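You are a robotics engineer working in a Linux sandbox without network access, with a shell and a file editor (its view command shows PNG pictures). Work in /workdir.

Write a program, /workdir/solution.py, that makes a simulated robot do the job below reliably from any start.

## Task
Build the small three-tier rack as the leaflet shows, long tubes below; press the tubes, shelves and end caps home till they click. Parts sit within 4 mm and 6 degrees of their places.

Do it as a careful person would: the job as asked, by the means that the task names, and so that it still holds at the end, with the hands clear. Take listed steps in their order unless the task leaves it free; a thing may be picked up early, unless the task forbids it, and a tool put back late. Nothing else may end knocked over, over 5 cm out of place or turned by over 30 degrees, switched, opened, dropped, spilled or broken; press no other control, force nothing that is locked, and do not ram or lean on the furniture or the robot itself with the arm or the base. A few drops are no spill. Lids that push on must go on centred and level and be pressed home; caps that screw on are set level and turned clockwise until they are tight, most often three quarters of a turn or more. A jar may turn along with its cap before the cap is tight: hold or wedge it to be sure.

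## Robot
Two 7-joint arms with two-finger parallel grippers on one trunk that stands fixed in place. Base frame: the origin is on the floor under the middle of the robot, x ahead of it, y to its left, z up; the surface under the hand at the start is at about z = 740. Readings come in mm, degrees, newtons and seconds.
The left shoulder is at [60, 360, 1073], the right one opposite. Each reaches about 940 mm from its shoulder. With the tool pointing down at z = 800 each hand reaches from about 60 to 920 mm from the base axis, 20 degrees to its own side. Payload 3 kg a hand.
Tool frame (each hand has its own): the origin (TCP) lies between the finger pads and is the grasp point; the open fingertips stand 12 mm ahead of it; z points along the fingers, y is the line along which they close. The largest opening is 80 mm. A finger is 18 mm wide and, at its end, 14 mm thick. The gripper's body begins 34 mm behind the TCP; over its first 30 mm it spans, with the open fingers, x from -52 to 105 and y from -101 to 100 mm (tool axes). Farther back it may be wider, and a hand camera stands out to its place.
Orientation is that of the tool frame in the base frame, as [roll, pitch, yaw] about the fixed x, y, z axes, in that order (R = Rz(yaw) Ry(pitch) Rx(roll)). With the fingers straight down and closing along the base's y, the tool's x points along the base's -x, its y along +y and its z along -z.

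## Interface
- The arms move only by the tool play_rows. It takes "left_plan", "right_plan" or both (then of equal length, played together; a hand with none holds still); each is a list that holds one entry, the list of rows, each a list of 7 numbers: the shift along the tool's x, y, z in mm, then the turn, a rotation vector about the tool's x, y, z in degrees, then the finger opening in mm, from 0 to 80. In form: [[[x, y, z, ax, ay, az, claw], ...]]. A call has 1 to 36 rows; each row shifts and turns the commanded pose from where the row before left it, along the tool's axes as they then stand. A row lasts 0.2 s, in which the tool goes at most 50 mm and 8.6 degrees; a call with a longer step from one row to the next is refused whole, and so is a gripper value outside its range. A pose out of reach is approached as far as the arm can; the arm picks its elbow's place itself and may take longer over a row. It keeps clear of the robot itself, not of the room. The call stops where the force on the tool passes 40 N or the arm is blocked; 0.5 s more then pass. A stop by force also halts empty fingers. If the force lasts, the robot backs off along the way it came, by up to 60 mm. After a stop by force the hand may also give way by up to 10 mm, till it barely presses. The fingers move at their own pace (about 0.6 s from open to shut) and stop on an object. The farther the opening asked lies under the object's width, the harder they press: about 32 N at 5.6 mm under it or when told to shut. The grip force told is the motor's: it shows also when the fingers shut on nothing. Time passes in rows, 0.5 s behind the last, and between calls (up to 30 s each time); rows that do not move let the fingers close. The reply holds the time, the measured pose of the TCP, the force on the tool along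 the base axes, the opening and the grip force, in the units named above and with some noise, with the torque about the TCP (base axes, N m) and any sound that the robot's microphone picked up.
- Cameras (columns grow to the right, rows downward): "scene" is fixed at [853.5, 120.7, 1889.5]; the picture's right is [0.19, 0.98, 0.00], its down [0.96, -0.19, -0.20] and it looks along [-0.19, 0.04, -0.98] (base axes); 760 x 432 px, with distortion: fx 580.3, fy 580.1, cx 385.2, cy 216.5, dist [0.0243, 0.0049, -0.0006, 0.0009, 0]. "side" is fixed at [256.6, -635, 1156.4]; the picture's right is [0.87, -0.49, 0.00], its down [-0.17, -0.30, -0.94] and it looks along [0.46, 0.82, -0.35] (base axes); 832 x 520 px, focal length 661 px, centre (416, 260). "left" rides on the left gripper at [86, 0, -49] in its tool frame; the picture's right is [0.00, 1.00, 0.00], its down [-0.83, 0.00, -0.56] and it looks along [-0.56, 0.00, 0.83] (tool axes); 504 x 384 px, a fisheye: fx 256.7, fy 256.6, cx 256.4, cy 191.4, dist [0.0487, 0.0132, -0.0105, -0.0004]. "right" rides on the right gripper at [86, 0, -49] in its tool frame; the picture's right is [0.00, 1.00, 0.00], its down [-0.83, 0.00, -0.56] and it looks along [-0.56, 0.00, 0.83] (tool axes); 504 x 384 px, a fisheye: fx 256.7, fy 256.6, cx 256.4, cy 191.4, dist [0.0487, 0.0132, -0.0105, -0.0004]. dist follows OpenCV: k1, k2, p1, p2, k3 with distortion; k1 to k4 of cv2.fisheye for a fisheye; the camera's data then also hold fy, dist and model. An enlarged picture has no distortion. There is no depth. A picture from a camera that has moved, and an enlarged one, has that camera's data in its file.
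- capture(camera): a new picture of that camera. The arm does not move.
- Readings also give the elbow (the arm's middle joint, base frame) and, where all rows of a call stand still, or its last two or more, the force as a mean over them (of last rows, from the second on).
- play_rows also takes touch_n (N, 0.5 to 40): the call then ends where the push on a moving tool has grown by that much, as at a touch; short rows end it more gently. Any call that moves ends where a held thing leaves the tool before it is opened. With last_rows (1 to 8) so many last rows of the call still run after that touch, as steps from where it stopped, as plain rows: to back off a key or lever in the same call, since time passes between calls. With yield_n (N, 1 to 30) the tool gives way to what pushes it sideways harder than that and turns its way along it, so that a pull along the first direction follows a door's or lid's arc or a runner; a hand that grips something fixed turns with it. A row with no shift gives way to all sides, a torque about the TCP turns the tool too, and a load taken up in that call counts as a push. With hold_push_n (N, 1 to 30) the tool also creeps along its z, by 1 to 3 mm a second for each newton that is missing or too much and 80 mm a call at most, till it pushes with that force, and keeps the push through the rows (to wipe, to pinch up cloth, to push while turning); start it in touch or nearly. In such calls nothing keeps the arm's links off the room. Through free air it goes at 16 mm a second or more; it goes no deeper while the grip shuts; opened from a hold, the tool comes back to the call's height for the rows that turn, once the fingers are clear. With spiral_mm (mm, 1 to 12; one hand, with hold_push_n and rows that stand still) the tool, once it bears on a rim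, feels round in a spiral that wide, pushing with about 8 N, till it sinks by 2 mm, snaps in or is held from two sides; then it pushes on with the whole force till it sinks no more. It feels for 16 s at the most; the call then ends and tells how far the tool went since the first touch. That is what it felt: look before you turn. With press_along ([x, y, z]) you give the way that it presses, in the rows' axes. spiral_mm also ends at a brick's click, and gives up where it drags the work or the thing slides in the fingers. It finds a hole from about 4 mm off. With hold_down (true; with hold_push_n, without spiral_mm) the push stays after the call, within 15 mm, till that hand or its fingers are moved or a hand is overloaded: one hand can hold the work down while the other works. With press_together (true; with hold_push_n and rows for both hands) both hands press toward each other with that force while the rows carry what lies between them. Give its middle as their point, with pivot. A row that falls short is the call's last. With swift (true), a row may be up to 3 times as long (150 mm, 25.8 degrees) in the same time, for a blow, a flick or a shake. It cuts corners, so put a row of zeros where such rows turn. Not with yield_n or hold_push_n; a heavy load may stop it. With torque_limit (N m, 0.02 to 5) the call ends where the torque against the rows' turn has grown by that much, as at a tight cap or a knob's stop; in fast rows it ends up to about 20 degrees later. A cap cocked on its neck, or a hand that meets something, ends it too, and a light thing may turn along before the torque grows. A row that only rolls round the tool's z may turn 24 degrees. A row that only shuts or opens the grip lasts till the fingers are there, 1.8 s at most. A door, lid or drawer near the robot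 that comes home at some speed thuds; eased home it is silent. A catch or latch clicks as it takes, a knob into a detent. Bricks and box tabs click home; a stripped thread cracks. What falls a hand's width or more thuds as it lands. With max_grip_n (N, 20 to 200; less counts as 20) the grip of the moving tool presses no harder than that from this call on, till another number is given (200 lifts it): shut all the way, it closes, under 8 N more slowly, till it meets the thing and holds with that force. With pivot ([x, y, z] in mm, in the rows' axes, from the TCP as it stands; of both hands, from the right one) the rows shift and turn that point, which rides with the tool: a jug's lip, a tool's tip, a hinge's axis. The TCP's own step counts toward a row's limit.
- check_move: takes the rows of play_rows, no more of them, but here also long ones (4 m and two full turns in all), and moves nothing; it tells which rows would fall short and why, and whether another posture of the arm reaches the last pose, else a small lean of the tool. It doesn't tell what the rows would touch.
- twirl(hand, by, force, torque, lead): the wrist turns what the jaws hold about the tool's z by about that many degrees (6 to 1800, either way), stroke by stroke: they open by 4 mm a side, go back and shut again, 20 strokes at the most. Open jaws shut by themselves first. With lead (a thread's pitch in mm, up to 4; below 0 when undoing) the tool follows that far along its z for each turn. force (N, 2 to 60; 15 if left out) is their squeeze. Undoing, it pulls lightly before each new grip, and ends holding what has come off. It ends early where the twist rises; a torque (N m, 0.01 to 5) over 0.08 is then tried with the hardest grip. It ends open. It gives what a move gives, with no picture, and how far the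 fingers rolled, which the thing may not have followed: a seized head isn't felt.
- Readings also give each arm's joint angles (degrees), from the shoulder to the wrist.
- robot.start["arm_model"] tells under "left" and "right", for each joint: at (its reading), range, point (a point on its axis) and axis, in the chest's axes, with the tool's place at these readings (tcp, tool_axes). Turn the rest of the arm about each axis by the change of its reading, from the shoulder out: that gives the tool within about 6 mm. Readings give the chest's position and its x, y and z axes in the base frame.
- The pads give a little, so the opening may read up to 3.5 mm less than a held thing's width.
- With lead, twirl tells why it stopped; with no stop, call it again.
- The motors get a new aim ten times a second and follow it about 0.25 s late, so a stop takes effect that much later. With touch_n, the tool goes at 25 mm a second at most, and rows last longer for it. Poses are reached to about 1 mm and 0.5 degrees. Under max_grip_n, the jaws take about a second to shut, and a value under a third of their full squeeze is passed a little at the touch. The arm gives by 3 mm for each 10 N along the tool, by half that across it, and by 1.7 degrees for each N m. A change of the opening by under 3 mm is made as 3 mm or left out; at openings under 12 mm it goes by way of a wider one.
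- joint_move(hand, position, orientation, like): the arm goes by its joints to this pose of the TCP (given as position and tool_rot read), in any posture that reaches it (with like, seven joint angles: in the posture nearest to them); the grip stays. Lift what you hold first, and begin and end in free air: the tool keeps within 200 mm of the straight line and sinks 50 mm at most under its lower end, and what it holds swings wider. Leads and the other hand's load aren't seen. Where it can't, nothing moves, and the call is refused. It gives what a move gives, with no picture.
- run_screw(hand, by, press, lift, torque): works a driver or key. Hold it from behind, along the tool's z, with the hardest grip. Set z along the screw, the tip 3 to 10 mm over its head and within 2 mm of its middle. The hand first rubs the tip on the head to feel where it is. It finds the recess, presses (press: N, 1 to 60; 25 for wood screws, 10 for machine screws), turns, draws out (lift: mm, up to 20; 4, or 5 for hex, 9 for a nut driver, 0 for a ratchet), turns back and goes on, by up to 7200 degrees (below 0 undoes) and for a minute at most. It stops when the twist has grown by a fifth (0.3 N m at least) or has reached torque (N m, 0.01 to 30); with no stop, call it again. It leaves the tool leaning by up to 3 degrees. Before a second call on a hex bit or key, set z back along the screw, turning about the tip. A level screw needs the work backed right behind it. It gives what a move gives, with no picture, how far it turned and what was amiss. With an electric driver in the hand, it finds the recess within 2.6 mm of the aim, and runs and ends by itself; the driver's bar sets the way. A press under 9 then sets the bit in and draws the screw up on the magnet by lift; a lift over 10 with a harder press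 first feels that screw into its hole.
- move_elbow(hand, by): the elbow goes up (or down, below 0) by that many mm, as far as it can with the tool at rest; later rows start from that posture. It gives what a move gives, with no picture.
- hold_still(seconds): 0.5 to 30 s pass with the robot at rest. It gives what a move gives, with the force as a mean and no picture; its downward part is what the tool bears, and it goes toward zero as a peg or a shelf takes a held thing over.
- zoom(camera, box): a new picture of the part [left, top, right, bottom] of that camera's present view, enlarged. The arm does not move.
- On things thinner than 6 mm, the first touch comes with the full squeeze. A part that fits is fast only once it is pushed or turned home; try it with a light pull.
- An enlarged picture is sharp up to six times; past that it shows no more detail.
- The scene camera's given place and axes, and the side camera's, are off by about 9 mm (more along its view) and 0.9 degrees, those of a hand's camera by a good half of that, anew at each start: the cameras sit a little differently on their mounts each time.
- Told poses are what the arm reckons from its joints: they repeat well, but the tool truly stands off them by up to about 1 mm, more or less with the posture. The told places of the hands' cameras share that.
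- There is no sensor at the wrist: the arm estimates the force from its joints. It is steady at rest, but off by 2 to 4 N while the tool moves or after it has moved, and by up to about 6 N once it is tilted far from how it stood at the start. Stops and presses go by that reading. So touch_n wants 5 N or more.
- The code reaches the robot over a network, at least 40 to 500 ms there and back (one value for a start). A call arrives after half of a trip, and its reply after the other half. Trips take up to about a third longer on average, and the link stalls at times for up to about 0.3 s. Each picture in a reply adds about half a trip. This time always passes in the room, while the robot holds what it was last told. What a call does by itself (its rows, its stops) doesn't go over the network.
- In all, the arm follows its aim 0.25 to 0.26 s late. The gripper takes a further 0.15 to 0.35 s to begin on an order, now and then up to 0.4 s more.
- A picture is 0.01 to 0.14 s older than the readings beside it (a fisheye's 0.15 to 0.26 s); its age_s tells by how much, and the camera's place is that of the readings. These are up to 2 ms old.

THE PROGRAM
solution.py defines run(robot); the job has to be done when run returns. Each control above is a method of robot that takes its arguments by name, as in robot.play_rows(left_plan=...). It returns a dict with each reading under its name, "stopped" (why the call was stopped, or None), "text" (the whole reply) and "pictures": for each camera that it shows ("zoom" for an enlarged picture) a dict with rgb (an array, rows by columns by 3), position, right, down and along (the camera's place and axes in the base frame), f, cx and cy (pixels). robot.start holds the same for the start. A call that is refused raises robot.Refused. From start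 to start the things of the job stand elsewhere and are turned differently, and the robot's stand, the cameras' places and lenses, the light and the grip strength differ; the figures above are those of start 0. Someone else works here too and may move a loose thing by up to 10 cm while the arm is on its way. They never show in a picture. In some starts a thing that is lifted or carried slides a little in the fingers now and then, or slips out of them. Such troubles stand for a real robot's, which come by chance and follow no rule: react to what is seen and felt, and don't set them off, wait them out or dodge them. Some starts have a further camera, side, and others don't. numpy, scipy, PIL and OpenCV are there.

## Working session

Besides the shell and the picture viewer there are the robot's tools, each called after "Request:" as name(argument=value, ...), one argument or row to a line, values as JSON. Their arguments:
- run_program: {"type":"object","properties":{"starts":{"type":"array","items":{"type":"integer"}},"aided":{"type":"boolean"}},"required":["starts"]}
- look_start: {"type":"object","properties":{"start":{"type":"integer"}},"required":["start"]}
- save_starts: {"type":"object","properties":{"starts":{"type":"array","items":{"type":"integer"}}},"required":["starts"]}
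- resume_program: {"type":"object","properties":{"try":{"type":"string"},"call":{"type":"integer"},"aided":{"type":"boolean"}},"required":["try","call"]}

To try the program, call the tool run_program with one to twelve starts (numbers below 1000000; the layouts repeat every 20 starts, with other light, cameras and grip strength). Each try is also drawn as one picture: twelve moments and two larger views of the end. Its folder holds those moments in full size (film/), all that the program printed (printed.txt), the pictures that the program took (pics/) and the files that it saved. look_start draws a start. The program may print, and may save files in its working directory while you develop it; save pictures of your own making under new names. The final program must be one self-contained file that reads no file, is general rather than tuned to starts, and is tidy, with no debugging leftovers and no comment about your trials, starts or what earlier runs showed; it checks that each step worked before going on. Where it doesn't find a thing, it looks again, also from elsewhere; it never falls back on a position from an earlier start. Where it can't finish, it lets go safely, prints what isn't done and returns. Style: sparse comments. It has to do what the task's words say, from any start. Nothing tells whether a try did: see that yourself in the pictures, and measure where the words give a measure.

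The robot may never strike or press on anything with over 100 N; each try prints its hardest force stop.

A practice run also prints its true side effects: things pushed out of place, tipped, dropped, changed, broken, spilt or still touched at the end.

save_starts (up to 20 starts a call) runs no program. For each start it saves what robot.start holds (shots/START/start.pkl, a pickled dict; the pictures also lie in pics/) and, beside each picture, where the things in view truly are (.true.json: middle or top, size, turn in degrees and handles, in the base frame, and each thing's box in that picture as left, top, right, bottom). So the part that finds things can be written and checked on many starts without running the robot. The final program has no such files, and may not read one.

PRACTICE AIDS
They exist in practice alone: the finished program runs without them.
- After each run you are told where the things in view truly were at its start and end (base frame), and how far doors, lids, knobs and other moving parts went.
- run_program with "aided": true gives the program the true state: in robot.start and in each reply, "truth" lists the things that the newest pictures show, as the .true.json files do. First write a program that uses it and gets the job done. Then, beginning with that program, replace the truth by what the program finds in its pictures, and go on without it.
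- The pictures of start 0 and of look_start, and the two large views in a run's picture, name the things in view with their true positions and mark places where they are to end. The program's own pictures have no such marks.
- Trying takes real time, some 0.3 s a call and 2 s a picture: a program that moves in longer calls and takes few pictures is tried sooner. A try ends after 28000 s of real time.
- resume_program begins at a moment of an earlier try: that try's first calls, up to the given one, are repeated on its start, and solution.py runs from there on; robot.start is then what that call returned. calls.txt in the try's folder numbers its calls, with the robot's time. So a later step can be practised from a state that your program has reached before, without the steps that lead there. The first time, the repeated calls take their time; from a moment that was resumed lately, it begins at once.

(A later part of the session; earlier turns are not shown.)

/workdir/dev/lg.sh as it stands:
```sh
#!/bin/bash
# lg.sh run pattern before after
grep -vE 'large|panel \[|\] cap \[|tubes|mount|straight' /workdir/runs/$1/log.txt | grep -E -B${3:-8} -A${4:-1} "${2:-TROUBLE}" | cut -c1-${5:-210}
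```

Request:
run_program(
  starts=[88,89,90,91,92,93,94,95,96,97],
  aided=true,
)

```text
start 88: the program ran to its end; ended at 1394 s after 589 calls; force stops 0; side effects: none; picture: runs/032_start88/film.png
truly, at the start (base frame, mm): black rack shelf middle [760.0, 138.0, 759.0], turned -97.0 degrees; stiff side panel middle [504.0, -229.0, 766.0], turned -13.0 degrees; stiff side panel middle [633.0, -305.0, 766.0], turned 109.0 degrees; stiff side panel middle [682.0, -61.0, 766.0], turned 179.0 degrees; stiff side panel middle [518.0, -84.0, 766.0], turned -176.0 degrees; long rack tube middle [835.0, -92.0, 807.0], turned -82.0 degrees; long rack tube middle [842.0, -140.0, 807.0], turned -82.0 degrees; long rack tube middle [848.0, -187.0, 807.0], turned -82.0 degrees; long rack tube middle [855.0, -235.0, 807.0], turned -82.0 degrees; blue rack shelf middle [763.0, 460.0, 759.0], turned -112.0 degrees; short rack tube middle [788.0, -99.0, 790.0], turned -82.0 degrees; short rack tube middle [794.0, -146.0, 790.0], turned -82.0 degrees; short rack tube middle [801.0, -194.0, 790.0], turned -82.0 degrees; short rack tube middle [807.0, -241.0, 790.0], turned -82.0 degrees; red rack shelf middle [543.0, 474.0, 759.0], turned -86.0 degrees; end cap middle [545.0, 311.0, 750.0], turned 164.0 degrees
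truly, at the end (base frame, mm): black rack shelf middle [547.0, 21.0, 759.0], turned -90.0 degrees; stiff side panel middle [547.0, -84.0, 939.0], turned -90.0 degrees; stiff side panel middle [547.0, -84.0, 804.0], turned 90.0 degrees; stiff side panel middle [547.0, 125.0, 939.0], turned -90.0 degrees; stiff side panel middle [547.0, 127.0, 804.0], turned -90.0 degrees; long rack tube middle [495.0, -84.0, 827.0], turned -69.0 degrees; long rack tube middle [599.0, -84.0, 827.0], turned -109.0 degrees; long rack tube middle [495.0, 126.0, 827.0], turned -89.0 degrees; long rack tube middle [599.0, 126.0, 827.0], turned -84.0 degrees; blue rack shelf middle [547.0, 21.0, 894.0], turned -90.0 degrees; short rack tube middle [495.0, -84.0, 944.0], turned -79.0 degrees; short rack tube middle [599.0, -83.0, 944.0], turned -109.0 degrees; short rack tube middle [495.0, 126.0, 944.0], turned -100.0 degrees; short rack tube middle [599.0, 127.0, 944.0], turned -100.0 degrees; red rack shelf middle [547.0, 21.0, 994.0], turned -90.0 degrees; end cap middle [598.0, 127.0, 1018.0], turned 165.0 degrees
Trouble: the end cap isn't where it was
The rack is built.

start 89: the simulator could not run this start; take another

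start 90: the program ran to its end; ended at 1359 s after 588 calls; force stops 0; side effects: none; picture: runs/032_start90/film.png
truly, at the start (base frame, mm): black rack shelf middle [703.0, 200.0, 759.0], turned 102.0 degrees; stiff side panel middle [523.0, -32.0, 766.0], turned -108.0 degrees; stiff side panel middle [591.0, -98.0, 766.0], turned -94.0 degrees; stiff side panel middle [530.0, 38.0, 766.0], turned 77.0 degrees; stiff side panel middle [530.0, -157.0, 766.0], turned 94.0 degrees; long rack tube middle [783.0, -48.0, 807.0], turned -103.0 degrees; long rack tube middle [773.0, -95.0, 807.0], turned -103.0 degrees; long rack tube middle [762.0, -141.0, 807.0], turned -103.0 degrees; long rack tube middle [751.0, -188.0, 807.0], turned -103.0 degrees; blue rack shelf middle [770.0, 510.0, 759.0], turned -94.0 degrees; short rack tube middle [736.0, -37.0, 790.0], turned -103.0 degrees; short rack tube middle [726.0, -84.0, 790.0], turned -103.0 degrees; short rack tube middle [715.0, -131.0, 790.0], turned -103.0 degrees; short rack tube middle [704.0, -177.0, 790.0], turned -103.0 degrees; red rack shelf middle [545.0, 500.0, 759.0], turned -97.0 degrees; end cap middle [580.0, 218.0, 750.0], turned -136.0 degrees
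truly, at the end (base frame, mm): black rack shelf middle [528.0, 1.0, 759.0], turned 89.0 degrees; stiff side panel middle [528.0, 105.0, 939.0], turned -90.0 degrees; stiff side panel middle [526.0, -104.0, 939.0], turned -91.0 degrees; stiff side panel middle [529.0, 106.0, 804.0], turned 89.0 degrees; stiff side panel middle [527.0, -104.0, 804.0], turned 89.0 degrees; long rack tube middle [474.0, -104.0, 827.0], turned -100.0 degrees; long rack tube middle [578.0, -105.0, 827.0], turned -112.0 degrees; long rack tube middle [581.0, 105.0, 827.0], turned -100.0 degrees; long rack tube middle [477.0, 106.0, 827.0], turned -79.0 degrees; blue rack shelf middle [528.0, 1.0, 894.0], turned -91.0 degrees; short rack tube middle [476.0, 106.0, 944.0], turned -79.0 degrees; short rack tube middle [580.0, 105.0, 944.0], turned -107.0 degrees; short rack tube middle [579.0, -105.0, 944.0], turned -122.0 degrees; short rack tube middle [475.0, -104.0, 944.0], turned -91.0 degrees; red rack shelf middle [528.0, 1.0, 994.0], turned -90.0 degrees; end cap middle [580.0, 105.0, 1018.0], turned -86.0 degrees
Trouble: the black shelf isn't where it was
The rack is built.

start 91: the program ran to its end; ended at 1267 s after 569 calls; force stops 0; side effects: none; picture: runs/032_start91/film.png
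truly, at the start (base frame, mm): black rack shelf middle [610.0, 182.0, 759.0], turned -90.0 degrees; stiff side panel middle [728.0, 117.0, 766.0], turned 23.0 degrees; stiff side panel middle [746.0, -52.0, 766.0], turned -13.0 degrees; stiff side panel middle [434.0, -167.0, 766.0], turned 55.0 degrees; stiff side panel middle [434.0, -52.0, 766.0], turned 79.0 degrees; long rack tube middle [590.0, -61.0, 807.0], turned -92.0 degrees; long rack tube middle [588.0, -109.0, 807.0], turned -92.0 degrees; long rack tube middle [586.0, -157.0, 807.0], turned -92.0 degrees; long rack tube middle [584.0, -205.0, 807.0], turned -92.0 degrees; blue rack shelf middle [696.0, 442.0, 759.0], turned -82.0 degrees; short rack tube middle [542.0, -59.0, 790.0], turned -92.0 degrees; short rack tube middle [540.0, -107.0, 790.0], turned -92.0 degrees; short rack tube middle [538.0, -155.0, 790.0], turned -92.0 degrees; short rack tube middle [536.0, -203.0, 790.0], turned -92.0 degrees; red rack shelf middle [535.0, 475.0, 759.0], turned 94.0 degrees; end cap middle [439.0, 259.0, 750.0], turned -54.0 degrees
truly, at the end (base frame, mm): black rack shelf middle [492.0, 128.0, 759.0], turned -180.0 degrees; stiff side panel middle [388.0, 128.0, 939.0], turned 0.0 degrees; stiff side panel middle [597.0, 128.0, 804.0], turned 0.0 degrees; stiff side panel middle [597.0, 129.0, 939.0], turned 180.0 degrees; stiff side panel middle [387.0, 128.0, 804.0], turned 0.0 degrees; long rack tube middle [597.0, 180.0, 827.0], turned -53.0 degrees; long rack tube middle [597.0, 76.0, 827.0], turned -101.0 degrees; long rack tube middle [387.0, 180.0, 827.0], turned -69.0 degrees; long rack tube middle [387.0, 76.0, 827.0], turned -59.0 degrees; blue rack shelf middle [492.0, 128.0,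 894.0], turned -180.0 degrees; short rack tube middle [597.0, 76.0, 944.0], turned -120.0 degrees; short rack tube middle [597.0, 180.0, 944.0], turned -30.0 degrees; short rack tube middle [387.0, 179.0, 944.0], turned -40.0 degrees; short rack tube middle [387.0, 75.0, 944.0], turned -83.0 degrees; red rack shelf middle [492.0, 128.0, 994.0], turned 0.0 degrees; end cap middle [387.0, 179.0, 1018.0], turned -94.0 degrees
Trouble: the end cap isn't where it was
The rack is built.

start 92: the program ran to its end; ended at 1341 s after 589 calls; force stops 0; side effects: none; picture: runs/032_start92/film.png
truly, at the start (base frame, mm): black rack shelf middle [627.0, 321.0, 759.0], turned 92.0 degrees; stiff side panel middle [674.0, -145.0, 766.0], turned 94.0 degrees; stiff side panel middle [442.0, -122.0, 766.0], turned -80.0 degrees; stiff side panel middle [582.0, -49.0, 766.0], turned 21.0 degrees; stiff side panel middle [594.0, 121.0, 766.0], turned -175.0 degrees; long rack tube middle [754.0, 116.0, 807.0], turned -93.0 degrees; long rack tube middle [751.0, 68.0, 807.0], turned -93.0 degrees; long rack tube middle [749.0, 21.0, 807.0], turned -93.0 degrees; long rack tube middle [747.0, -27.0, 807.0], turned -93.0 degrees; blue rack shelf middle [684.0, 610.0, 759.0], turned -107.0 degrees; short rack tube middle [706.0, 119.0, 790.0], turned -93.0 degrees; short rack tube middle [704.0, 71.0, 790.0], turned -93.0 degrees; short rack tube middle [701.0, 23.0, 790.0], turned -93.0 degrees; short rack tube middle [699.0, -25.0, 790.0], turned -93.0 degrees; red rack shelf middle [475.0, 579.0, 759.0], turned -103.0 degrees; end cap middle [432.0, 414.0, 750.0], turned -169.0 degrees
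truly, at the end (base frame, mm): black rack shelf middle [491.0, 55.0, 759.0], turned 90.0 degrees; stiff side panel middle [490.0, -50.0, 804.0], turned 89.0 degrees; stiff side panel middle [489.0, -50.0, 939.0], turned -91.0 degrees; stiff side panel middle [491.0, 160.0, 939.0], turned 90.0 degrees; stiff side panel middle [491.0, 161.0, 804.0], turned -90.0 degrees; long rack tube middle [439.0, 160.0, 827.0], turned -159.0 degrees; long rack tube middle [543.0, 160.0, 827.0], turned -161.0 degrees; long rack tube middle [438.0, -50.0, 827.0], turned -120.0 degrees; long rack tube middle [542.0, -50.0, 827.0], turned -109.0 degrees; blue rack shelf middle [491.0, 55.0, 894.0], turned -90.0 degrees; short rack tube middle [438.0, -50.0, 944.0], turned -120.0 degrees; short rack tube middle [542.0, -50.0, 944.0], turned -79.0 degrees; short rack tube middle [543.0, 160.0, 944.0], turned -60.0 degrees; short rack tube middle [439.0, 160.0, 944.0], turned -71.0 degrees; red rack shelf middle [491.0, 55.0, 994.0], turned -91.0 degrees; end cap middle [438.0, -49.0, 1018.0], turned 110.0 degrees
Trouble: the side panel left the fingers
Trouble: the black shelf left the fingers
Trouble: the side panel left the fingers
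Trouble: the end cap left the fingers
The rack is built.

start 93: the program did not end by itself; ended at 263 s after 143 calls; force stops 0; side effects: none; picture: runs/032_start93/film.png
truly, at the start (base frame, mm): black rack shelf middle [666.0, 203.0, 759.0], turned -100.0 degrees; stiff side panel middle [519.0, 10.0, 766.0], turned 179.0 degrees; stiff side panel middle [420.0, -131.0, 766.0], turned 153.0 degrees; stiff side panel middle [533.0, -92.0, 766.0], turned 85.0 degrees; stiff side panel middle [432.0, -279.0, 766.0], turned 65.0 degrees; long rack tube middle [707.0, -82.0, 807.0], turned -88.0 degrees; long rack tube middle [709.0, -130.0, 807.0], turned -88.0 degrees; long rack tube middle [711.0, -178.0, 807.0], turned -88.0 degrees; long rack tube middle [712.0, -226.0, 807.0], turned -88.0 degrees; blue rack shelf middle [735.0, 476.0, 759.0], turned 161.0 degrees; short rack tube middle [659.0, -84.0, 790.0], turned -88.0 degrees; short rack tube middle [661.0, -132.0, 790.0], turned -88.0 degrees; short rack tube middle [663.0, -180.0, 790.0], turned -88.0 degrees; short rack tube middle [664.0, -228.0, 790.0], turned -88.0 degrees; red rack shelf middle [456.0, 476.0, 759.0], turned -102.0 degrees; end cap middle [532.0, 171.0, 750.0], turned -34.0 degrees
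truly, at the end (base frame, mm): black rack shelf middle [666.0, 203.0, 759.0], turned -100.0 degrees; stiff side panel middle [472.0, 273.0, 766.0], turned -90.0 degrees; stiff side panel middle [724.0, -322.0, 766.0], turned 91.0 degrees; stiff side panel middle [652.0, 381.0, 766.0], turned 75.0 degrees; stiff side panel middle [432.0, -279.0, 766.0], turned 65.0 degrees; long rack tube middle [707.0, -82.0, 807.0], turned -88.0 degrees; long rack tube middle [709.0, -130.0, 807.0], turned -88.0 degrees; long rack tube middle [711.0, -178.0, 807.0], turned -88.0 degrees; long rack tube middle [712.0, -226.0, 807.0], turned -88.0 degrees; blue rack shelf middle [735.0, 476.0, 759.0], turned 161.0 degrees; short rack tube middle [659.0, -84.0, 790.0], turned -88.0 degrees; short rack tube middle [661.0, -132.0, 790.0], turned -88.0 degrees; short rack tube middle [663.0, -180.0, 790.0], turned -88.0 degrees; short rack tube middle [664.0, -228.0, 790.0], turned -88.0 degrees; red rack shelf middle [456.0, 476.0, 759.0], turned -102.0 degrees; end cap middle [532.0, 171.0, 750.0], turned -34.0 degrees
Trouble: the black shelf isn't where it was

start 94: the program ran to its end; ended at 1526 s after 675 calls; force stops 0; side effects: none; picture: runs/032_start94/film.png
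truly, at the start (base frame, mm): black rack shelf middle [690.0, 271.0, 759.0], turned 86.0 degrees; stiff side panel middle [428.0, 31.0, 766.0], turned -31.0 degrees; stiff side panel middle [583.0, -6.0, 766.0], turned -153.0 degrees; stiff side panel middle [479.0, -139.0, 766.0], turned 86.0 degrees; stiff side panel middle [499.0, -219.0, 766.0], turned -118.0 degrees; long rack tube middle [750.0, 45.0, 807.0], turned -93.0 degrees; long rack tube middle [748.0, -3.0, 807.0], turned -93.0 degrees; long rack tube middle [746.0, -51.0, 807.0], turned -93.0 degrees; long rack tube middle [744.0, -99.0, 807.0], turned -93.0 degrees; blue rack shelf middle [652.0, 539.0, 759.0], turned -72.0 degrees; short rack tube middle [702.0, 47.0, 790.0], turned -93.0 degrees; short rack tube middle [700.0, -1.0, 790.0], turned -93.0 degrees; short rack tube middle [698.0, -49.0, 790.0], turned -93.0 degrees; short rack tube middle [696.0, -97.0, 790.0], turned -93.0 degrees; red rack shelf middle [454.0, 509.0, 759.0], turned -96.0 degrees; end cap middle [362.0, 300.0, 750.0], turned 141.0 degrees
truly, at the end (base frame, mm): black rack shelf middle [474.0, -17.0, 759.0], turned 89.0 degrees; stiff side panel middle [475.0, 88.0, 804.0], turned 89.0 degrees; stiff side panel middle [475.0, 87.0, 939.0], turned -91.0 degrees; stiff side panel middle [473.0, -122.0, 939.0], turned 89.0 degrees; stiff side panel middle [473.0, -122.0, 804.0], turned -91.0 degrees; long rack tube middle [527.0, 87.0, 827.0], turned -171.0 degrees; long rack tube middle [423.0, 88.0, 827.0], turned -101.0 degrees; long rack tube middle [421.0, -122.0, 827.0], turned -111.0 degrees; long rack tube middle [525.0, -123.0, 827.0], turned -112.0 degrees; blue rack shelf middle [474.0, -17.0,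 894.0], turned -91.0 degrees; short rack tube middle [423.0, 88.0, 944.0], turned -81.0 degrees; short rack tube middle [527.0, 87.0, 944.0], turned -64.0 degrees; short rack tube middle [525.0, -123.0, 944.0], turned -122.0 degrees; short rack tube middle [421.0, -122.0, 944.0], turned -81.0 degrees; red rack shelf middle [474.0, -17.0, 994.0], turned 89.0 degrees; end cap middle [421.0, -122.0, 1018.0], turned 99.0 degrees
Trouble: the black shelf left the fingers
Trouble: the black shelf isn't where it was
Trouble: the end cap left the fingers
The rack is built.

start 95: the program did not end by itself; ended at 98 s after 55 calls; force stops 0; side effects: none; picture: runs/032_start95/film.png
truly, at the start (base frame, mm): black rack shelf middle [526.0, 177.0, 759.0], turned 100.0 degrees; stiff side panel middle [329.0, -155.0, 766.0], turned -180.0 degrees; stiff side panel middle [407.0, -19.0, 766.0], turned 126.0 degrees; stiff side panel middle [448.0, -143.0, 766.0], turned 114.0 degrees; stiff side panel middle [511.0, -23.0, 766.0], turned -5.0 degrees; long rack tube middle [709.0, -143.0, 807.0], turned -111.0 degrees; long rack tube middle [692.0, -188.0, 807.0], turned -111.0 degrees; long rack tube middle [675.0, -232.0, 807.0], turned -111.0 degrees; long rack tube middle [658.0, -277.0, 807.0], turned -111.0 degrees; blue rack shelf middle [723.0, 464.0, 759.0], turned 89.0 degrees; short rack tube middle [665.0, -126.0, 790.0], turned -111.0 degrees; short rack tube middle [647.0, -170.0, 790.0], turned -111.0 degrees; short rack tube middle [630.0, -215.0, 790.0], turned -111.0 degrees; short rack tube middle [613.0, -260.0, 790.0], turned -111.0 degrees; red rack shelf middle [428.0, 462.0, 759.0], turned -92.0 degrees; end cap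 middle [394.0, 270.0, 750.0], turned -19.0 degrees
truly, at the end (base frame, mm): black rack shelf middle [526.0, 177.0, 759.0], turned 100.0 degrees; stiff side panel middle [329.0, -155.0, 766.0], turned -180.0 degrees; stiff side panel middle [407.0, -19.0, 766.0], turned 126.0 degrees; stiff side panel middle [448.0, -143.0, 766.0], turned 114.0 degrees; stiff side panel middle [511.0, -23.0, 766.0], turned -5.0 degrees; long rack tube middle [709.0, -143.0, 807.0], turned -111.0 degrees; long rack tube middle [692.0, -188.0, 807.0], turned -111.0 degrees; long rack tube middle [675.0, -232.0, 807.0], turned -111.0 degrees; long rack tube middle [658.0, -277.0, 807.0], turned -111.0 degrees; blue rack shelf middle [723.0, 464.0, 759.0], turned 89.0 degrees; short rack tube middle [665.0, -126.0, 790.0], turned -111.0 degrees; short rack tube middle [647.0, -170.0, 790.0], turned -111.0 degrees; short rack tube middle [630.0, -215.0, 790.0], turned -111.0 degrees; short rack tube middle [613.0, -260.0, 790.0], turned -111.0 degrees; red rack shelf middle [428.0, 462.0, 759.0], turned -92.0 degrees; end cap middle [394.0, 270.0, 750.0], turned -19.0 degrees

start 96: the program ran to its end; ended at 1504 s after 563 calls; force stops 0; side effects: none; picture: runs/032_start96/film.png
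truly, at the start (base frame, mm): black rack shelf middle [666.0, 103.0, 759.0], turned -90.0 degrees; stiff side panel middle [513.0, -69.0, 766.0], turned 122.0 degrees; stiff side panel middle [814.0, -277.0, 766.0], turned 177.0 degrees; stiff side panel middle [510.0, -328.0, 766.0], turned -73.0 degrees; stiff side panel middle [530.0, 70.0, 766.0], turned -120.0 degrees; long rack tube middle [668.0, -133.0, 807.0], turned -89.0 degrees; long rack tube middle [668.0, -181.0, 807.0], turned -89.0 degrees; long rack tube middle [669.0, -229.0, 807.0], turned -89.0 degrees; long rack tube middle [670.0, -277.0, 807.0], turned -89.0 degrees; blue rack shelf middle [634.0, 424.0, 759.0], turned -85.0 degrees; short rack tube middle [620.0, -134.0, 790.0], turned -89.0 degrees; short rack tube middle [620.0, -182.0, 790.0], turned -89.0 degrees; short rack tube middle [621.0, -230.0, 790.0], turned -89.0 degrees; short rack tube middle [622.0, -278.0, 790.0], turned -89.0 degrees; red rack shelf middle [462.0, 429.0, 759.0], turned -98.0 degrees; end cap middle [476.0, 221.0, 750.0], turned 141.0 degrees
truly, at the end (base frame, mm): black rack shelf middle [525.0, 1.0, 759.0], turned -150.0 degrees; stiff side panel middle [617.0, 54.0, 804.0], turned -150.0 degrees; stiff side panel middle [616.0, 53.0, 939.0], turned -150.0 degrees; stiff side panel middle [434.0, -51.0, 804.0], turned 30.0 degrees; stiff side panel middle [435.0, -51.0, 939.0], turned -150.0 degrees; long rack tube middle [642.0, 8.0, 827.0], turned -122.0 degrees; long rack tube middle [590.0, 98.0, 827.0], turned -82.0 degrees; long rack tube middle [460.0, -97.0, 827.0], turned -122.0 degrees; long rack tube middle [408.0, -7.0, 827.0], turned -41.0 degrees; blue rack shelf middle [525.0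, 1.0, 894.0], turned -150.0 degrees; short rack tube middle [460.0, -97.0, 944.0], turned -121.0 degrees; short rack tube middle [590.0, 98.0, 944.0], turned -102.0 degrees; short rack tube middle [642.0, 8.0, 944.0], turned -81.0 degrees; short rack tube middle [408.0, -6.0, 944.0], turned -51.0 degrees; red rack shelf middle [525.0, 1.0, 994.0], turned -150.0 degrees; end cap middle [642.0, 8.0, 1018.0], turned 131.0 degrees
Trouble: the end cap isn't where it was
The rack is built.

start 97: the simulator could not run this start; take another
```

```bash
cd /workdir; free -m; df -h /workdir | tail -1; du -sh runs; for s in 93 95; do ls runs/032_start$s | tail -8 | tr '\n' ' '; tail -n 4 runs/032_start$s/log.txt | cut -c1-200; tail -n 3 runs/032_start$s/printed.txt; tail -n 2 runs/032_start$s/calls.txt | cut -c1-200; done; ls runs/032_start89 runs/032_start97; cat /sys/fs/cgroup/memory.max /sys/fs/cgroup/memory.peak /sys/fs/cgroup/memory.events 2>/dev/null
```

```text
               total        used        free      shared  buff/cache   available
Mem:            3984         368        2815          13        1035        3616
Swap:              0           0           0
/dev/vda        252G  7.3G   74G   9% /
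5.7G	runs
o020_map.png pics printed.txt solution.py survey000.pkl survey009.pkl survey019.pkl world.pkl [263|471] small end cap 0 0 [619. 410.] 0.0 0.31 0.35
[263|471] small end cap 0 0 [523. 293.] 0.0 0.31 0.36
[263|472] small end cap 0 0 [427. 293.] 0.0 0.3 0.46
[263|472] WORLD o020 [('red s', 456, 476), ('blue ', 735, 476), ('tube ', 685, -156), ('black', 666, 202), ('side ', 431, -280), ('end c', 471, 177), ('end c', 507, 120), ('end c', 533, 171), ('short'
Trouble: the black shelf isn't where it was
142 263.2 s play_rows
143 263.3 s capture
o009_cal.pkl o010_map.png pics printed.txt solution.py survey000.pkl survey009.pkl world.pkl [97|188] small end cap 0 0 [430. 632.] 0.0 0.38 0.17
[97|188] small end cap 0 0 [448. 632.] 0.0 0.33 0.17
[97|189] small end cap 0 0 [985. 614.] 0.0 0.31 0.22
[97|189] WORLD o010 [('red s', 427, 461), ('blue ', 723, 463), ('tube ', 662, -201), ('black', 525, 176), ('side ', 330, -155), ('side ', 448, -143), ('side ', 407, -19), ('side ', 511, -24), ('end c'
54 97.4 s play_rows
55 97.5 s zoom
runs/032_start89:
log.txt
o001_map.png
o002_cal.jpg
o002_cal.pkl
o003_cal.jpg
o003_cal.pkl
o004_cal.jpg
o004_cal.pkl
o005_cal.jpg
o005_cal.pkl
o006_cal.jpg
o006_cal.pkl
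o007_cal.jpg
o007_cal.pkl
o008_cal.jpg
o008_cal.pkl
o009_cal.jpg
o009_cal.pkl
o010_map.png
o011_pick.jpg
o011_pick.pkl
o012_held.jpg
o012_held.pkl
o013_pick.jpg
o013_pick.pkl
o014_held.jpg
o014_held.pkl
o015_pick.jpg
o015_pick.pkl
o016_held.jpg
o016_held.pkl
o017_pick.jpg
o017_pick.pkl
o018_held.jpg
o018_held.pkl
o019_pick.jpg
o019_pick.pkl
o020_held.jpg
o020_held.pkl
o021_pick.jpg
o021_pick.pkl
o022_held.jpg
o022_held.pkl
o023_pick.jpg
o023_pick.pkl
o024_held.jpg
o024_held.pkl
o025_rack.jpg
o025_rack.pkl
o026_pick.jpg
o026_pick.pkl
o027_held.jpg
o027_held.pkl
o028_rack.jpg
o028_rack.pkl
o029_pick.jpg
o029_pick.pkl
o030_held.jpg
o030_held.pkl
o031_rack.jpg
o031_rack.pkl
o032_pick.jpg
o032_pick.pkl
o033_held.jpg
o033_held.pkl
o034_rack.jpg
o034_rack.pkl
o035_pick.jpg
o035_pick.pkl
o036_down.jpg
o036_down.pkl
o037_rack.jpg
o037_rack.pkl
o038_inspect.jpg
o038_inspect.pkl
o039_inspect.jpg
o039_inspect.pkl
o040_map.png
o041_pick.jpg
o041_pick.pkl
o042_rack.jpg
o042_rack.pkl
o043_inspect.jpg
o043_inspect.pkl
o044_inspect.jpg
o044_inspect.pkl
o045_map.png
o046_pick.jpg
o046_pick.pkl
o047_held.jpg
o047_held.pkl
o048_pick.jpg
o048_pick.pkl
o049_held.jpg
o049_held.pkl
o050_rack.jpg
o050_rack.pkl
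o051_down.jpg
o051_down.pkl
o052_pick.jpg
o052_pick.pkl
o053_down.jpg
o053_down.pkl
o054_rack.jpg
o054_rack.pkl
o055_map.png
o056_rack.jpg
o056_rack.pkl
o057_map.png
o058_rack.jpg
o058_rack.pkl
pics
printed.txt
solution.py
survey000.pkl
survey009.pkl
survey036.pkl
survey041.pkl
survey053.pkl
survey055.pkl
survey057.pkl
world.pkl

runs/032_start97:
log.txt
o001_map.png
o002_cal.jpg
o002_cal.pkl
o003_cal.jpg
o003_cal.pkl
o004_cal.jpg
o004_cal.pkl
o005_cal.jpg
o005_cal.pkl
o006_cal.jpg
o006_cal.pkl
o007_cal.jpg
o007_cal.pkl
o008_cal.jpg
o008_cal.pkl
o009_cal.jpg
o009_cal.pkl
o010_map.png
o011_pick.jpg
o011_pick.pkl
o012_held.jpg
o012_held.pkl
o013_pick.jpg
o013_pick.pkl
o014_held.jpg
o014_held.pkl
o015_pick.jpg
o015_pick.pkl
o016_inspect.jpg
o016_inspect.pkl
o017_inspect.jpg
o017_inspect.pkl
o018_map.png
o019_pick.jpg
o019_pick.pkl
o020_held.jpg
o020_held.pkl
o021_pick.jpg
o021_pick.pkl
o022_held.jpg
o022_held.pkl
o023_rack.jpg
o023_rack.pkl
o024_pick.jpg
o024_pick.pkl
o025_held.jpg
o025_held.pkl
o026_rack.jpg
o026_rack.pkl
o027_pick.jpg
o027_pick.pkl
o028_held.jpg
o028_held.pkl
o029_rack.jpg
o029_rack.pkl
o030_held.jpg
o030_held.pkl
o031_rack.jpg
o031_rack.pkl
o032_held.jpg
o032_held.pkl
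o033_rack.jpg
o033_rack.pkl
o034_pick.jpg
o034_pick.pkl
o035_held.jpg
o035_held.pkl
o036_rack.jpg
o036_rack.pkl
o037_pick.jpg
o037_pick.pkl
o038_held.jpg
o038_held.pkl
o039_rack.jpg
o039_rack.pkl
o040_down.jpg
o040_down.pkl
o041_pick.jpg
o041_pick.pkl
o042_held.jpg
o042_held.pkl
o043_rack.jpg
o043_rack.pkl
o044_down.jpg
o044_down.pkl
o045_pick.jpg
o045_pick.pkl
o046_held.jpg
o046_held.pkl
o047_rack.jpg
o047_rack.pkl
o048_held.jpg
o048_held.pkl
o049_rack.jpg
o049_rack.pkl
o050_held.jpg
o050_held.pkl
o051_rack.jpg
o051_rack.pkl
o052_held.jpg
o052_held.pkl
o053_pick.jpg
o053_pick.pkl
o054_held.jpg
o054_held.pkl
o055_rack.jpg
o055_rack.pkl
o056_pick.jpg
o056_pick.pkl
o057_held.jpg
o057_held.pkl
o058_rack.jpg
o058_rack.pkl
o059_pick.jpg
o059_pick.pkl
o060_held.jpg
o060_held.pkl
o061_rack.jpg
o061_rack.pkl
o062_pick.jpg
o062_pick.pkl
o063_held.jpg
o063_held.pkl
o064_rack.jpg
o064_rack.pkl
o065_pick.jpg
o065_pick.pkl
o066_held.jpg
o066_held.pkl
o067_rack.jpg
o067_rack.pkl
o068_down.jpg
o068_down.pkl
o069_pick.jpg
o069_pick.pkl
pics
printed.txt
solution.py
survey000.pkl
survey009.pkl
survey015.pkl
world.pkl
```

```bash
cd /workdir; for s in 88 90 91 92 94 96; do echo == $s; grep -E 'DROP|TROUBLE|INSPECT|SHIFT|PICK rack|seen rack' runs/032_start$s/log.txt | cut -c1-150 | head -30; done
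```

```text
== 88
[237|381] TROUBLE the end cap isn't where it was
[318|564] INSPECT end cap right 2.26 0.49 [649.13 -23.52] 0 0.0 -
[592|795] SHIFT 13
[592|811] PICK rack right [542.6  -51.49] 0.08 -1.47 0.0  ASIDE
[603|817] seen rack 0.72 [542.5 -51.1 740. ] 88.43 [-0.1   0.39  0.  ] T[  0.5  -0.9 -55.5] tilt 0/0.0 dyaw 1
[983|2255] SHIFT 6
[983|2260] PICK rack right [560.74 -34.72] 0.07 0.51 0.0  ASIDE
[993|2267] seen rack 0.69 [560.57 -34.14 740.  ] 90.47 [-0.17  0.58  0.  ] T[ 0.4 -0.9 29.5] tilt 0/0.0 dyaw 1
[1163|2443] SHIFT 4
[1163|2446] PICK rack right [549.43 -51.37] 0.12 -0.3 0.0  ASIDE
[1177|2454] seen rack 0.82 [548.15 -50.96 740.  ] 89.28 [-1.29  0.41  0.  ] T[-0.1 -1.  17.5] tilt 0/0.0 dyaw 1
== 90
[283|511] TROUBLE the black shelf isn't where it was
[514|701] SHIFT 14
[514|728] PICK rack right [543.81 -14.92] 0.09 -0.99 0.0  ASIDE
[530|736] seen rack 0.8 [543.4  -14.06 740.  ] 88.96 [-0.41  0.87  0.  ] T[ -0.4  -1.9 -55.5] tilt 0/0.0 dyaw 0
[923|2178] SHIFT 7
[923|2185] PICK rack right [544.75 -33.05] 0.08 0.01 0.0  ASIDE
[934|2191] seen rack 0.82 [544.39 -32.7  740.  ] 89.64 [-0.36  0.34  0.  ] T[-0.4 -1.3 29.5] tilt 0/0.0 dyaw 0
[1205|2461] SHIFT 2
[1205|2462] PICK rack right [550.8  -34.35] 0.12 -1.07 0.0  ASIDE
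[1215|2470] seen rack 0.7 [551.08 -32.81 740.  ] 88.75 [0.28 1.54 0.  ] T[-0.1 -1.2 10. ] tilt 0/0.0 dyaw 0
== 91
[246|395] TROUBLE the end cap isn't where it was
[320|590] INSPECT end cap left 2.26 0.89 [580.78 214.05] 0 0.0 -
[463|691] SHIFT 14
[463|704] PICK rack left [512.99  93.35] 0.37 -89.76 0.0  ASIDE
[483|716] seen rack 0.85 [511.8   93.74 740.  ] 0.94 [-1.19  0.4   0.  ] T[  0.2   0.3 -55.5] tilt 0/0.0 dyaw 0
[819|1768] SHIFT 6
[819|1775] PICK rack left [506.08  91.  ] 0.37 -89.86 0.0  ASIDE
[830|1781] seen rack 0.72 [506.06  91.29 740.  ] 0.13 [-0.02  0.3   0.  ] T[-0.1 -0.3 29.5] tilt 0/0.0 dyaw -0
[1115|2451] SHIFT 2
[1115|2452] PICK rack left [520.1  107.67] 0.32 -69.03 0.0  ASIDE
[1126|2460] seen rack 0.57 [519.87 107.8  740.  ] 21.49 [-0.23  0.13  0.  ] T[ 0.1  0.2 10. ] tilt 0/0.0 dyaw -0
== 92
[154|274] DROP side panel [560.6  22.6 862.3]
[158|275] TROUBLE the side panel left the fingers
[215|334] INSPECT side panel right 2.26 0.72 [576.07 -35.96] 0 24.1 T[-0.1  1.   0. ] tilt 0/0.0 dyaw -0
[279|403] DROP black shelf [491.2 161.6 798.2]
[283|404] TROUBLE the black shelf left the fingers
[384|617] DROP side panel [654.1 298.1 845.3]
[389|617] TROUBLE the side panel left the fingers
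[454|671] INSPECT side panel left 2.26 0.67 [600.42 223.13] 0 138.12 T[ 0.6 -0.1  0. ] tilt 0/0.0 dyaw 1
[498|706] DROP end cap [556.2 321.7 816.9]
[502|706] TROUBLE the end cap left the fingers
[571|788] INSPECT end cap left 2.26 0.72 [534.6  286.88] 0 0.0 -
== 94
[230|363] TROUBLE the black shelf left the fingers
[300|445] TROUBLE the black shelf isn't where it was
[563|789] SHIFT 14
[563|814] PICK rack left [507.71   0.07] 0.12 -0.92 0.0  ASIDE
[579|822] seen rack 0.82 [506.81   1.45 740.  ] 89.06 [-0.89  1.38  0.  ] T[  1.2  -0.5 -55.5] tilt 0/0.0 dyaw -0
[976|2275] SHIFT 7
[976|2284] PICK rack right [496.16   0.7 ] 0.12 0.27 0.0  ASIDE
[988|2292] seen rack 0.74 [495.38   0.3  740.  ] 90.28 [-0.79 -0.4   0.  ] T[-0.4 -0.3 29.5] tilt 0/0.0 dyaw -0
[1193|2497] SHIFT 4
[1193|2501] PICK rack right [460.03 -31.52] 0.16 -1.98 0.0  ASIDE
[1209|2510] seen rack 0.73 [461.62 -31.56 740.  ] -91.86 [ 1.58 -0.03  0.  ] T[-0.6 -0.4 17.5] tilt 0/0.0 dyaw -0
[1391|2688] TROUBLE the end cap left the fingers
[1456|2749] INSPECT end cap left 2.32 0.89 [545.79 179.37] 0 0.0 T[ 0.2 -0.4  0. ] tilt 0/0.0 dyaw 29
== 96
[220|366] TROUBLE the end cap isn't where it was
[289|447] INSPECT end cap left 2.26 0.9 [498.44  80.29] 0 0.0 -
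[501|753] SHIFT 14
[501|766] PICK rack left [487.34  -3.21] 0.09 -46.13 0.0  ASIDE
[525|780] seen rack 0.78 [487.01  -3.02 740.  ] 44.71 [-0.33  0.19  0.  ] T[  1.    0.  -55.5] tilt 0/0.0 dyaw 0
[1025|2291] SHIFT 7
[1025|2297] PICK rack left [527.23  -5.09] 0.11 -59.69 0.0  ASIDE
[1044|2308] seen rack 0.83 [525.02  -4.61 740.  ] 30.81 [-2.21  0.48  0.  ] T[ 1.  -0.4 29.5] tilt 0/0.0 dyaw 0
[1278|2542] SHIFT 4
[1278|2546] PICK rack left [523.07   7.7 ] 0.15 -57.74 0.0  ASIDE
[1286|2551] seen rack 0.88 [523.8    7.29 740.  ] 32.29 [ 0.73 -0.41  0.  ] T[ 0.2 -0.3 17.5] tilt 0/0.0 dyaw -0
```

```bash
cd /workdir; for s in 90 93 94; do dev/lg.sh 032_start$s "black shelf isn't" 4 0 150 | grep -v small; done; grep -vE 'small|large|tubes|mount|straight|pic ' runs/032_start89/log.txt | sed -n '/DROP/,$p' | cut -c1-170 | head -60
```

```text
[272|501]    true T[-43.6  80.5  34.5] tilt 0/0.2 dyaw 64
[279|506] PICK black shelf left [702.29 198.04] 1.75 11.92 0.0  ASIDE
[283|511]    pic o021_pick
[283|511] seen black shelf 0.15 [702.84 198.36 739.99] 101.4 [0.55 0.32 0.  ] T[ 53.2 -28.4   0. ] tilt 0/0.0 dyaw -1
[283|511] TROUBLE the black shelf isn't where it was
[220|403]    .. right [ 581.3 -322.6  754.9] [-0.56 -0.04 -2.24  0.13  0.08  0.4 ] [ 1.3 -0.2  1.1] 22.6 stopped in row 9 (right hand): the force on t
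[222|405] PICK black shelf right [665.75 201.97] 0.71 -10.03 0.0  ASIDE
[229|410]    pic o019_pick
[229|410] seen black shelf 0.49 [667.52 202.97 740.04] 79.48 [1.77 1.   0.  ] T[-1.5  0.  -0. ] tilt 0/0.0 dyaw 1
[229|410] TROUBLE the black shelf isn't where it was
[264|424] site [526.  38.] 90.0 4.97 4 78.35
[264|424] PICK black shelf left [687.03 271.07] 0.07 -3.98 0.0  ASIDE
[300|445]    pic o019_pick
[300|445] seen black shelf 0.16 [680.93 268.91 740.05] 84.12 [-6.1  -2.16  0.  ] T[ 47.1 -62.9  -0. ] tilt 0/0.0 dyaw 2
[300|445] TROUBLE the black shelf isn't where it was
[385|593] DROP side panel [548.3 151.5 972.3]
[393|597] down 0.36 23.95 T[ 47.3  23.3 -61.9] tilt 0/0.0 dyaw -23
[393|597] TROUBLE the side panel left the fingers
[426|621] rack 0.74 [522.6   32.36 739.98] 89.43 [-4.19 -3.06 -0.02]
[448|641] INSPECT side panel left 2.28 0.81 [572.42 164.56] 0 66.37 T[0.6 0.4 0. ] tilt 0/0.0 dyaw 1
[448|641] WORLD o040 [('red s', 540, 518), ('blue ', 885, 529), ('tube ', 783, -92), ('side ', 530, -222), ('end c', 706, 406), ('end c', 552, 352), ('short', 788, -18), 
[448|642] PICK side panel left [572.42 164.56] 10.07 6.37 0.0 SLEEVE ASIDE
[453|645] seen side panel 0.77 [572.65 164.56 740.  ] 66.59 [0.23 0.01 0.  ] T[0.3 0.4 0. ] tilt 0/0.0 dyaw 0
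[458|647] gripped 16.8 -0.5
[459|650] DROP side panel [613.  236.2 886.6]
[463|650] TROUBLE the side panel left the fingers
[494|673] rack 0.74 [522.87  32.1  740.  ] 89.45 [ 0.27 -0.26 -0.  ]
[525|708] INSPECT side panel left 2.26 0.81 [615.49 181.26] 0 53.47 T[0.5 0.7 0. ] tilt 0/0.0 dyaw 1
[525|708] WORLD o045 [('red s', 540, 519), ('blue ', 884, 529), ('tube ', 782, -92), ('side ', 530, -222), ('end c', 706, 406), ('end c', 552, 352), ('short', 788, -18), 
[525|710] PICK side panel left [615.49 181.26] 6.52 -66.53 0.0 SLEEVE ASIDE
[532|714] seen side panel 0.82 [615.53 181.28 740.  ] 53.4 [0.04 0.02 0.  ] T[0.5 0.7 0. ] tilt 0/0.0 dyaw 1
[536|717] gripped 16.8 -0.2
[542|724] held side panel 0.76 [ 0.93 -0.36 -0.39  0.24 -0.15  0.02]
[542|724]    true T[-1.   0.2  0.1] tilt 0/0.2 dyaw 0
[548|730] PICK side panel left [724.26 290.93] 2.75 44.97 0.0  
[552|733] seen side panel 0.86 [724.35 290.77 740.  ] 134.49 [ 0.09 -0.17  0.  ] T[0.6 0.2 0. ] tilt 0/0.0 dyaw 1
[557|735] gripped 2.6 -0.3
[562|741] held side panel 0.71 [-0.2  -0.64 -0.5   0.21 -0.17 -0.04]
[562|741]    true T[-0.9  0.9 -0.5] tilt 1/0.8 dyaw 0
[562|743] rack 0.81 [523.46  33.52 740.01] 89.5 [0.59 1.42 0.01]
[562|743] align [ -2.65  -0.99 120.52  -0.56   0.52   0.14]
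[570|748] short 0.72 [ 0.8  0.1 -0.8] [-0.2   0.36  0.22]
[574|752] down 0.82 -0.37 T[1.1 0.3 0.4] tilt 0/0.0 dyaw 0
[574|752] DONE side panel 13
[574|753] PICK side panel right [652.07  38.25] 2.99 90.3 0.0  
[582|758] seen side panel 0.66 [653.24  38.35 740.  ] -1.08 [1.17 0.1  0.  ] T[-0.2 -1.3  0. ] tilt 0/0.0 dyaw 0
[587|761] gripped 2.6 0.3
[588|766] DROP side panel [534.3 -61.3 972.5]
[596|770] down 0.25 3.21 T[ 66.5  70.1 -45.2] tilt 90/0.0 dyaw -90
[596|770] TROUBLE the side panel left the fingers
[627|800] rack 0.69 [522.8   32.85 739.96] 89.48 [-0.66 -0.66 -0.04]
[627|862] WORLD o055 [('red s', 541, 518), ('blue ', 885, 530), ('tube ', 782, -92), ('side ', 530, -222), ('end c', 706, 406), ('end c', 552, 352), ('short', 788, -18), 
[687|904] rack 0.66 [525.06  33.62 740.1 ] 89.87 [2.25 0.77 0.1 ]
[687|1667] WORLD o057 [('red s', 541, 518), ('blue ', 885, 529), ('tube ', 783, -92), ('side ', 530, -222), ('end c', 706, 406), ('end c', 552, 352), ('short', 788, -18),
[725|1706] rack 0.7 [522.89  33.   740.  ] 89.54 [-2.17 -0.63 -0.  ]
```

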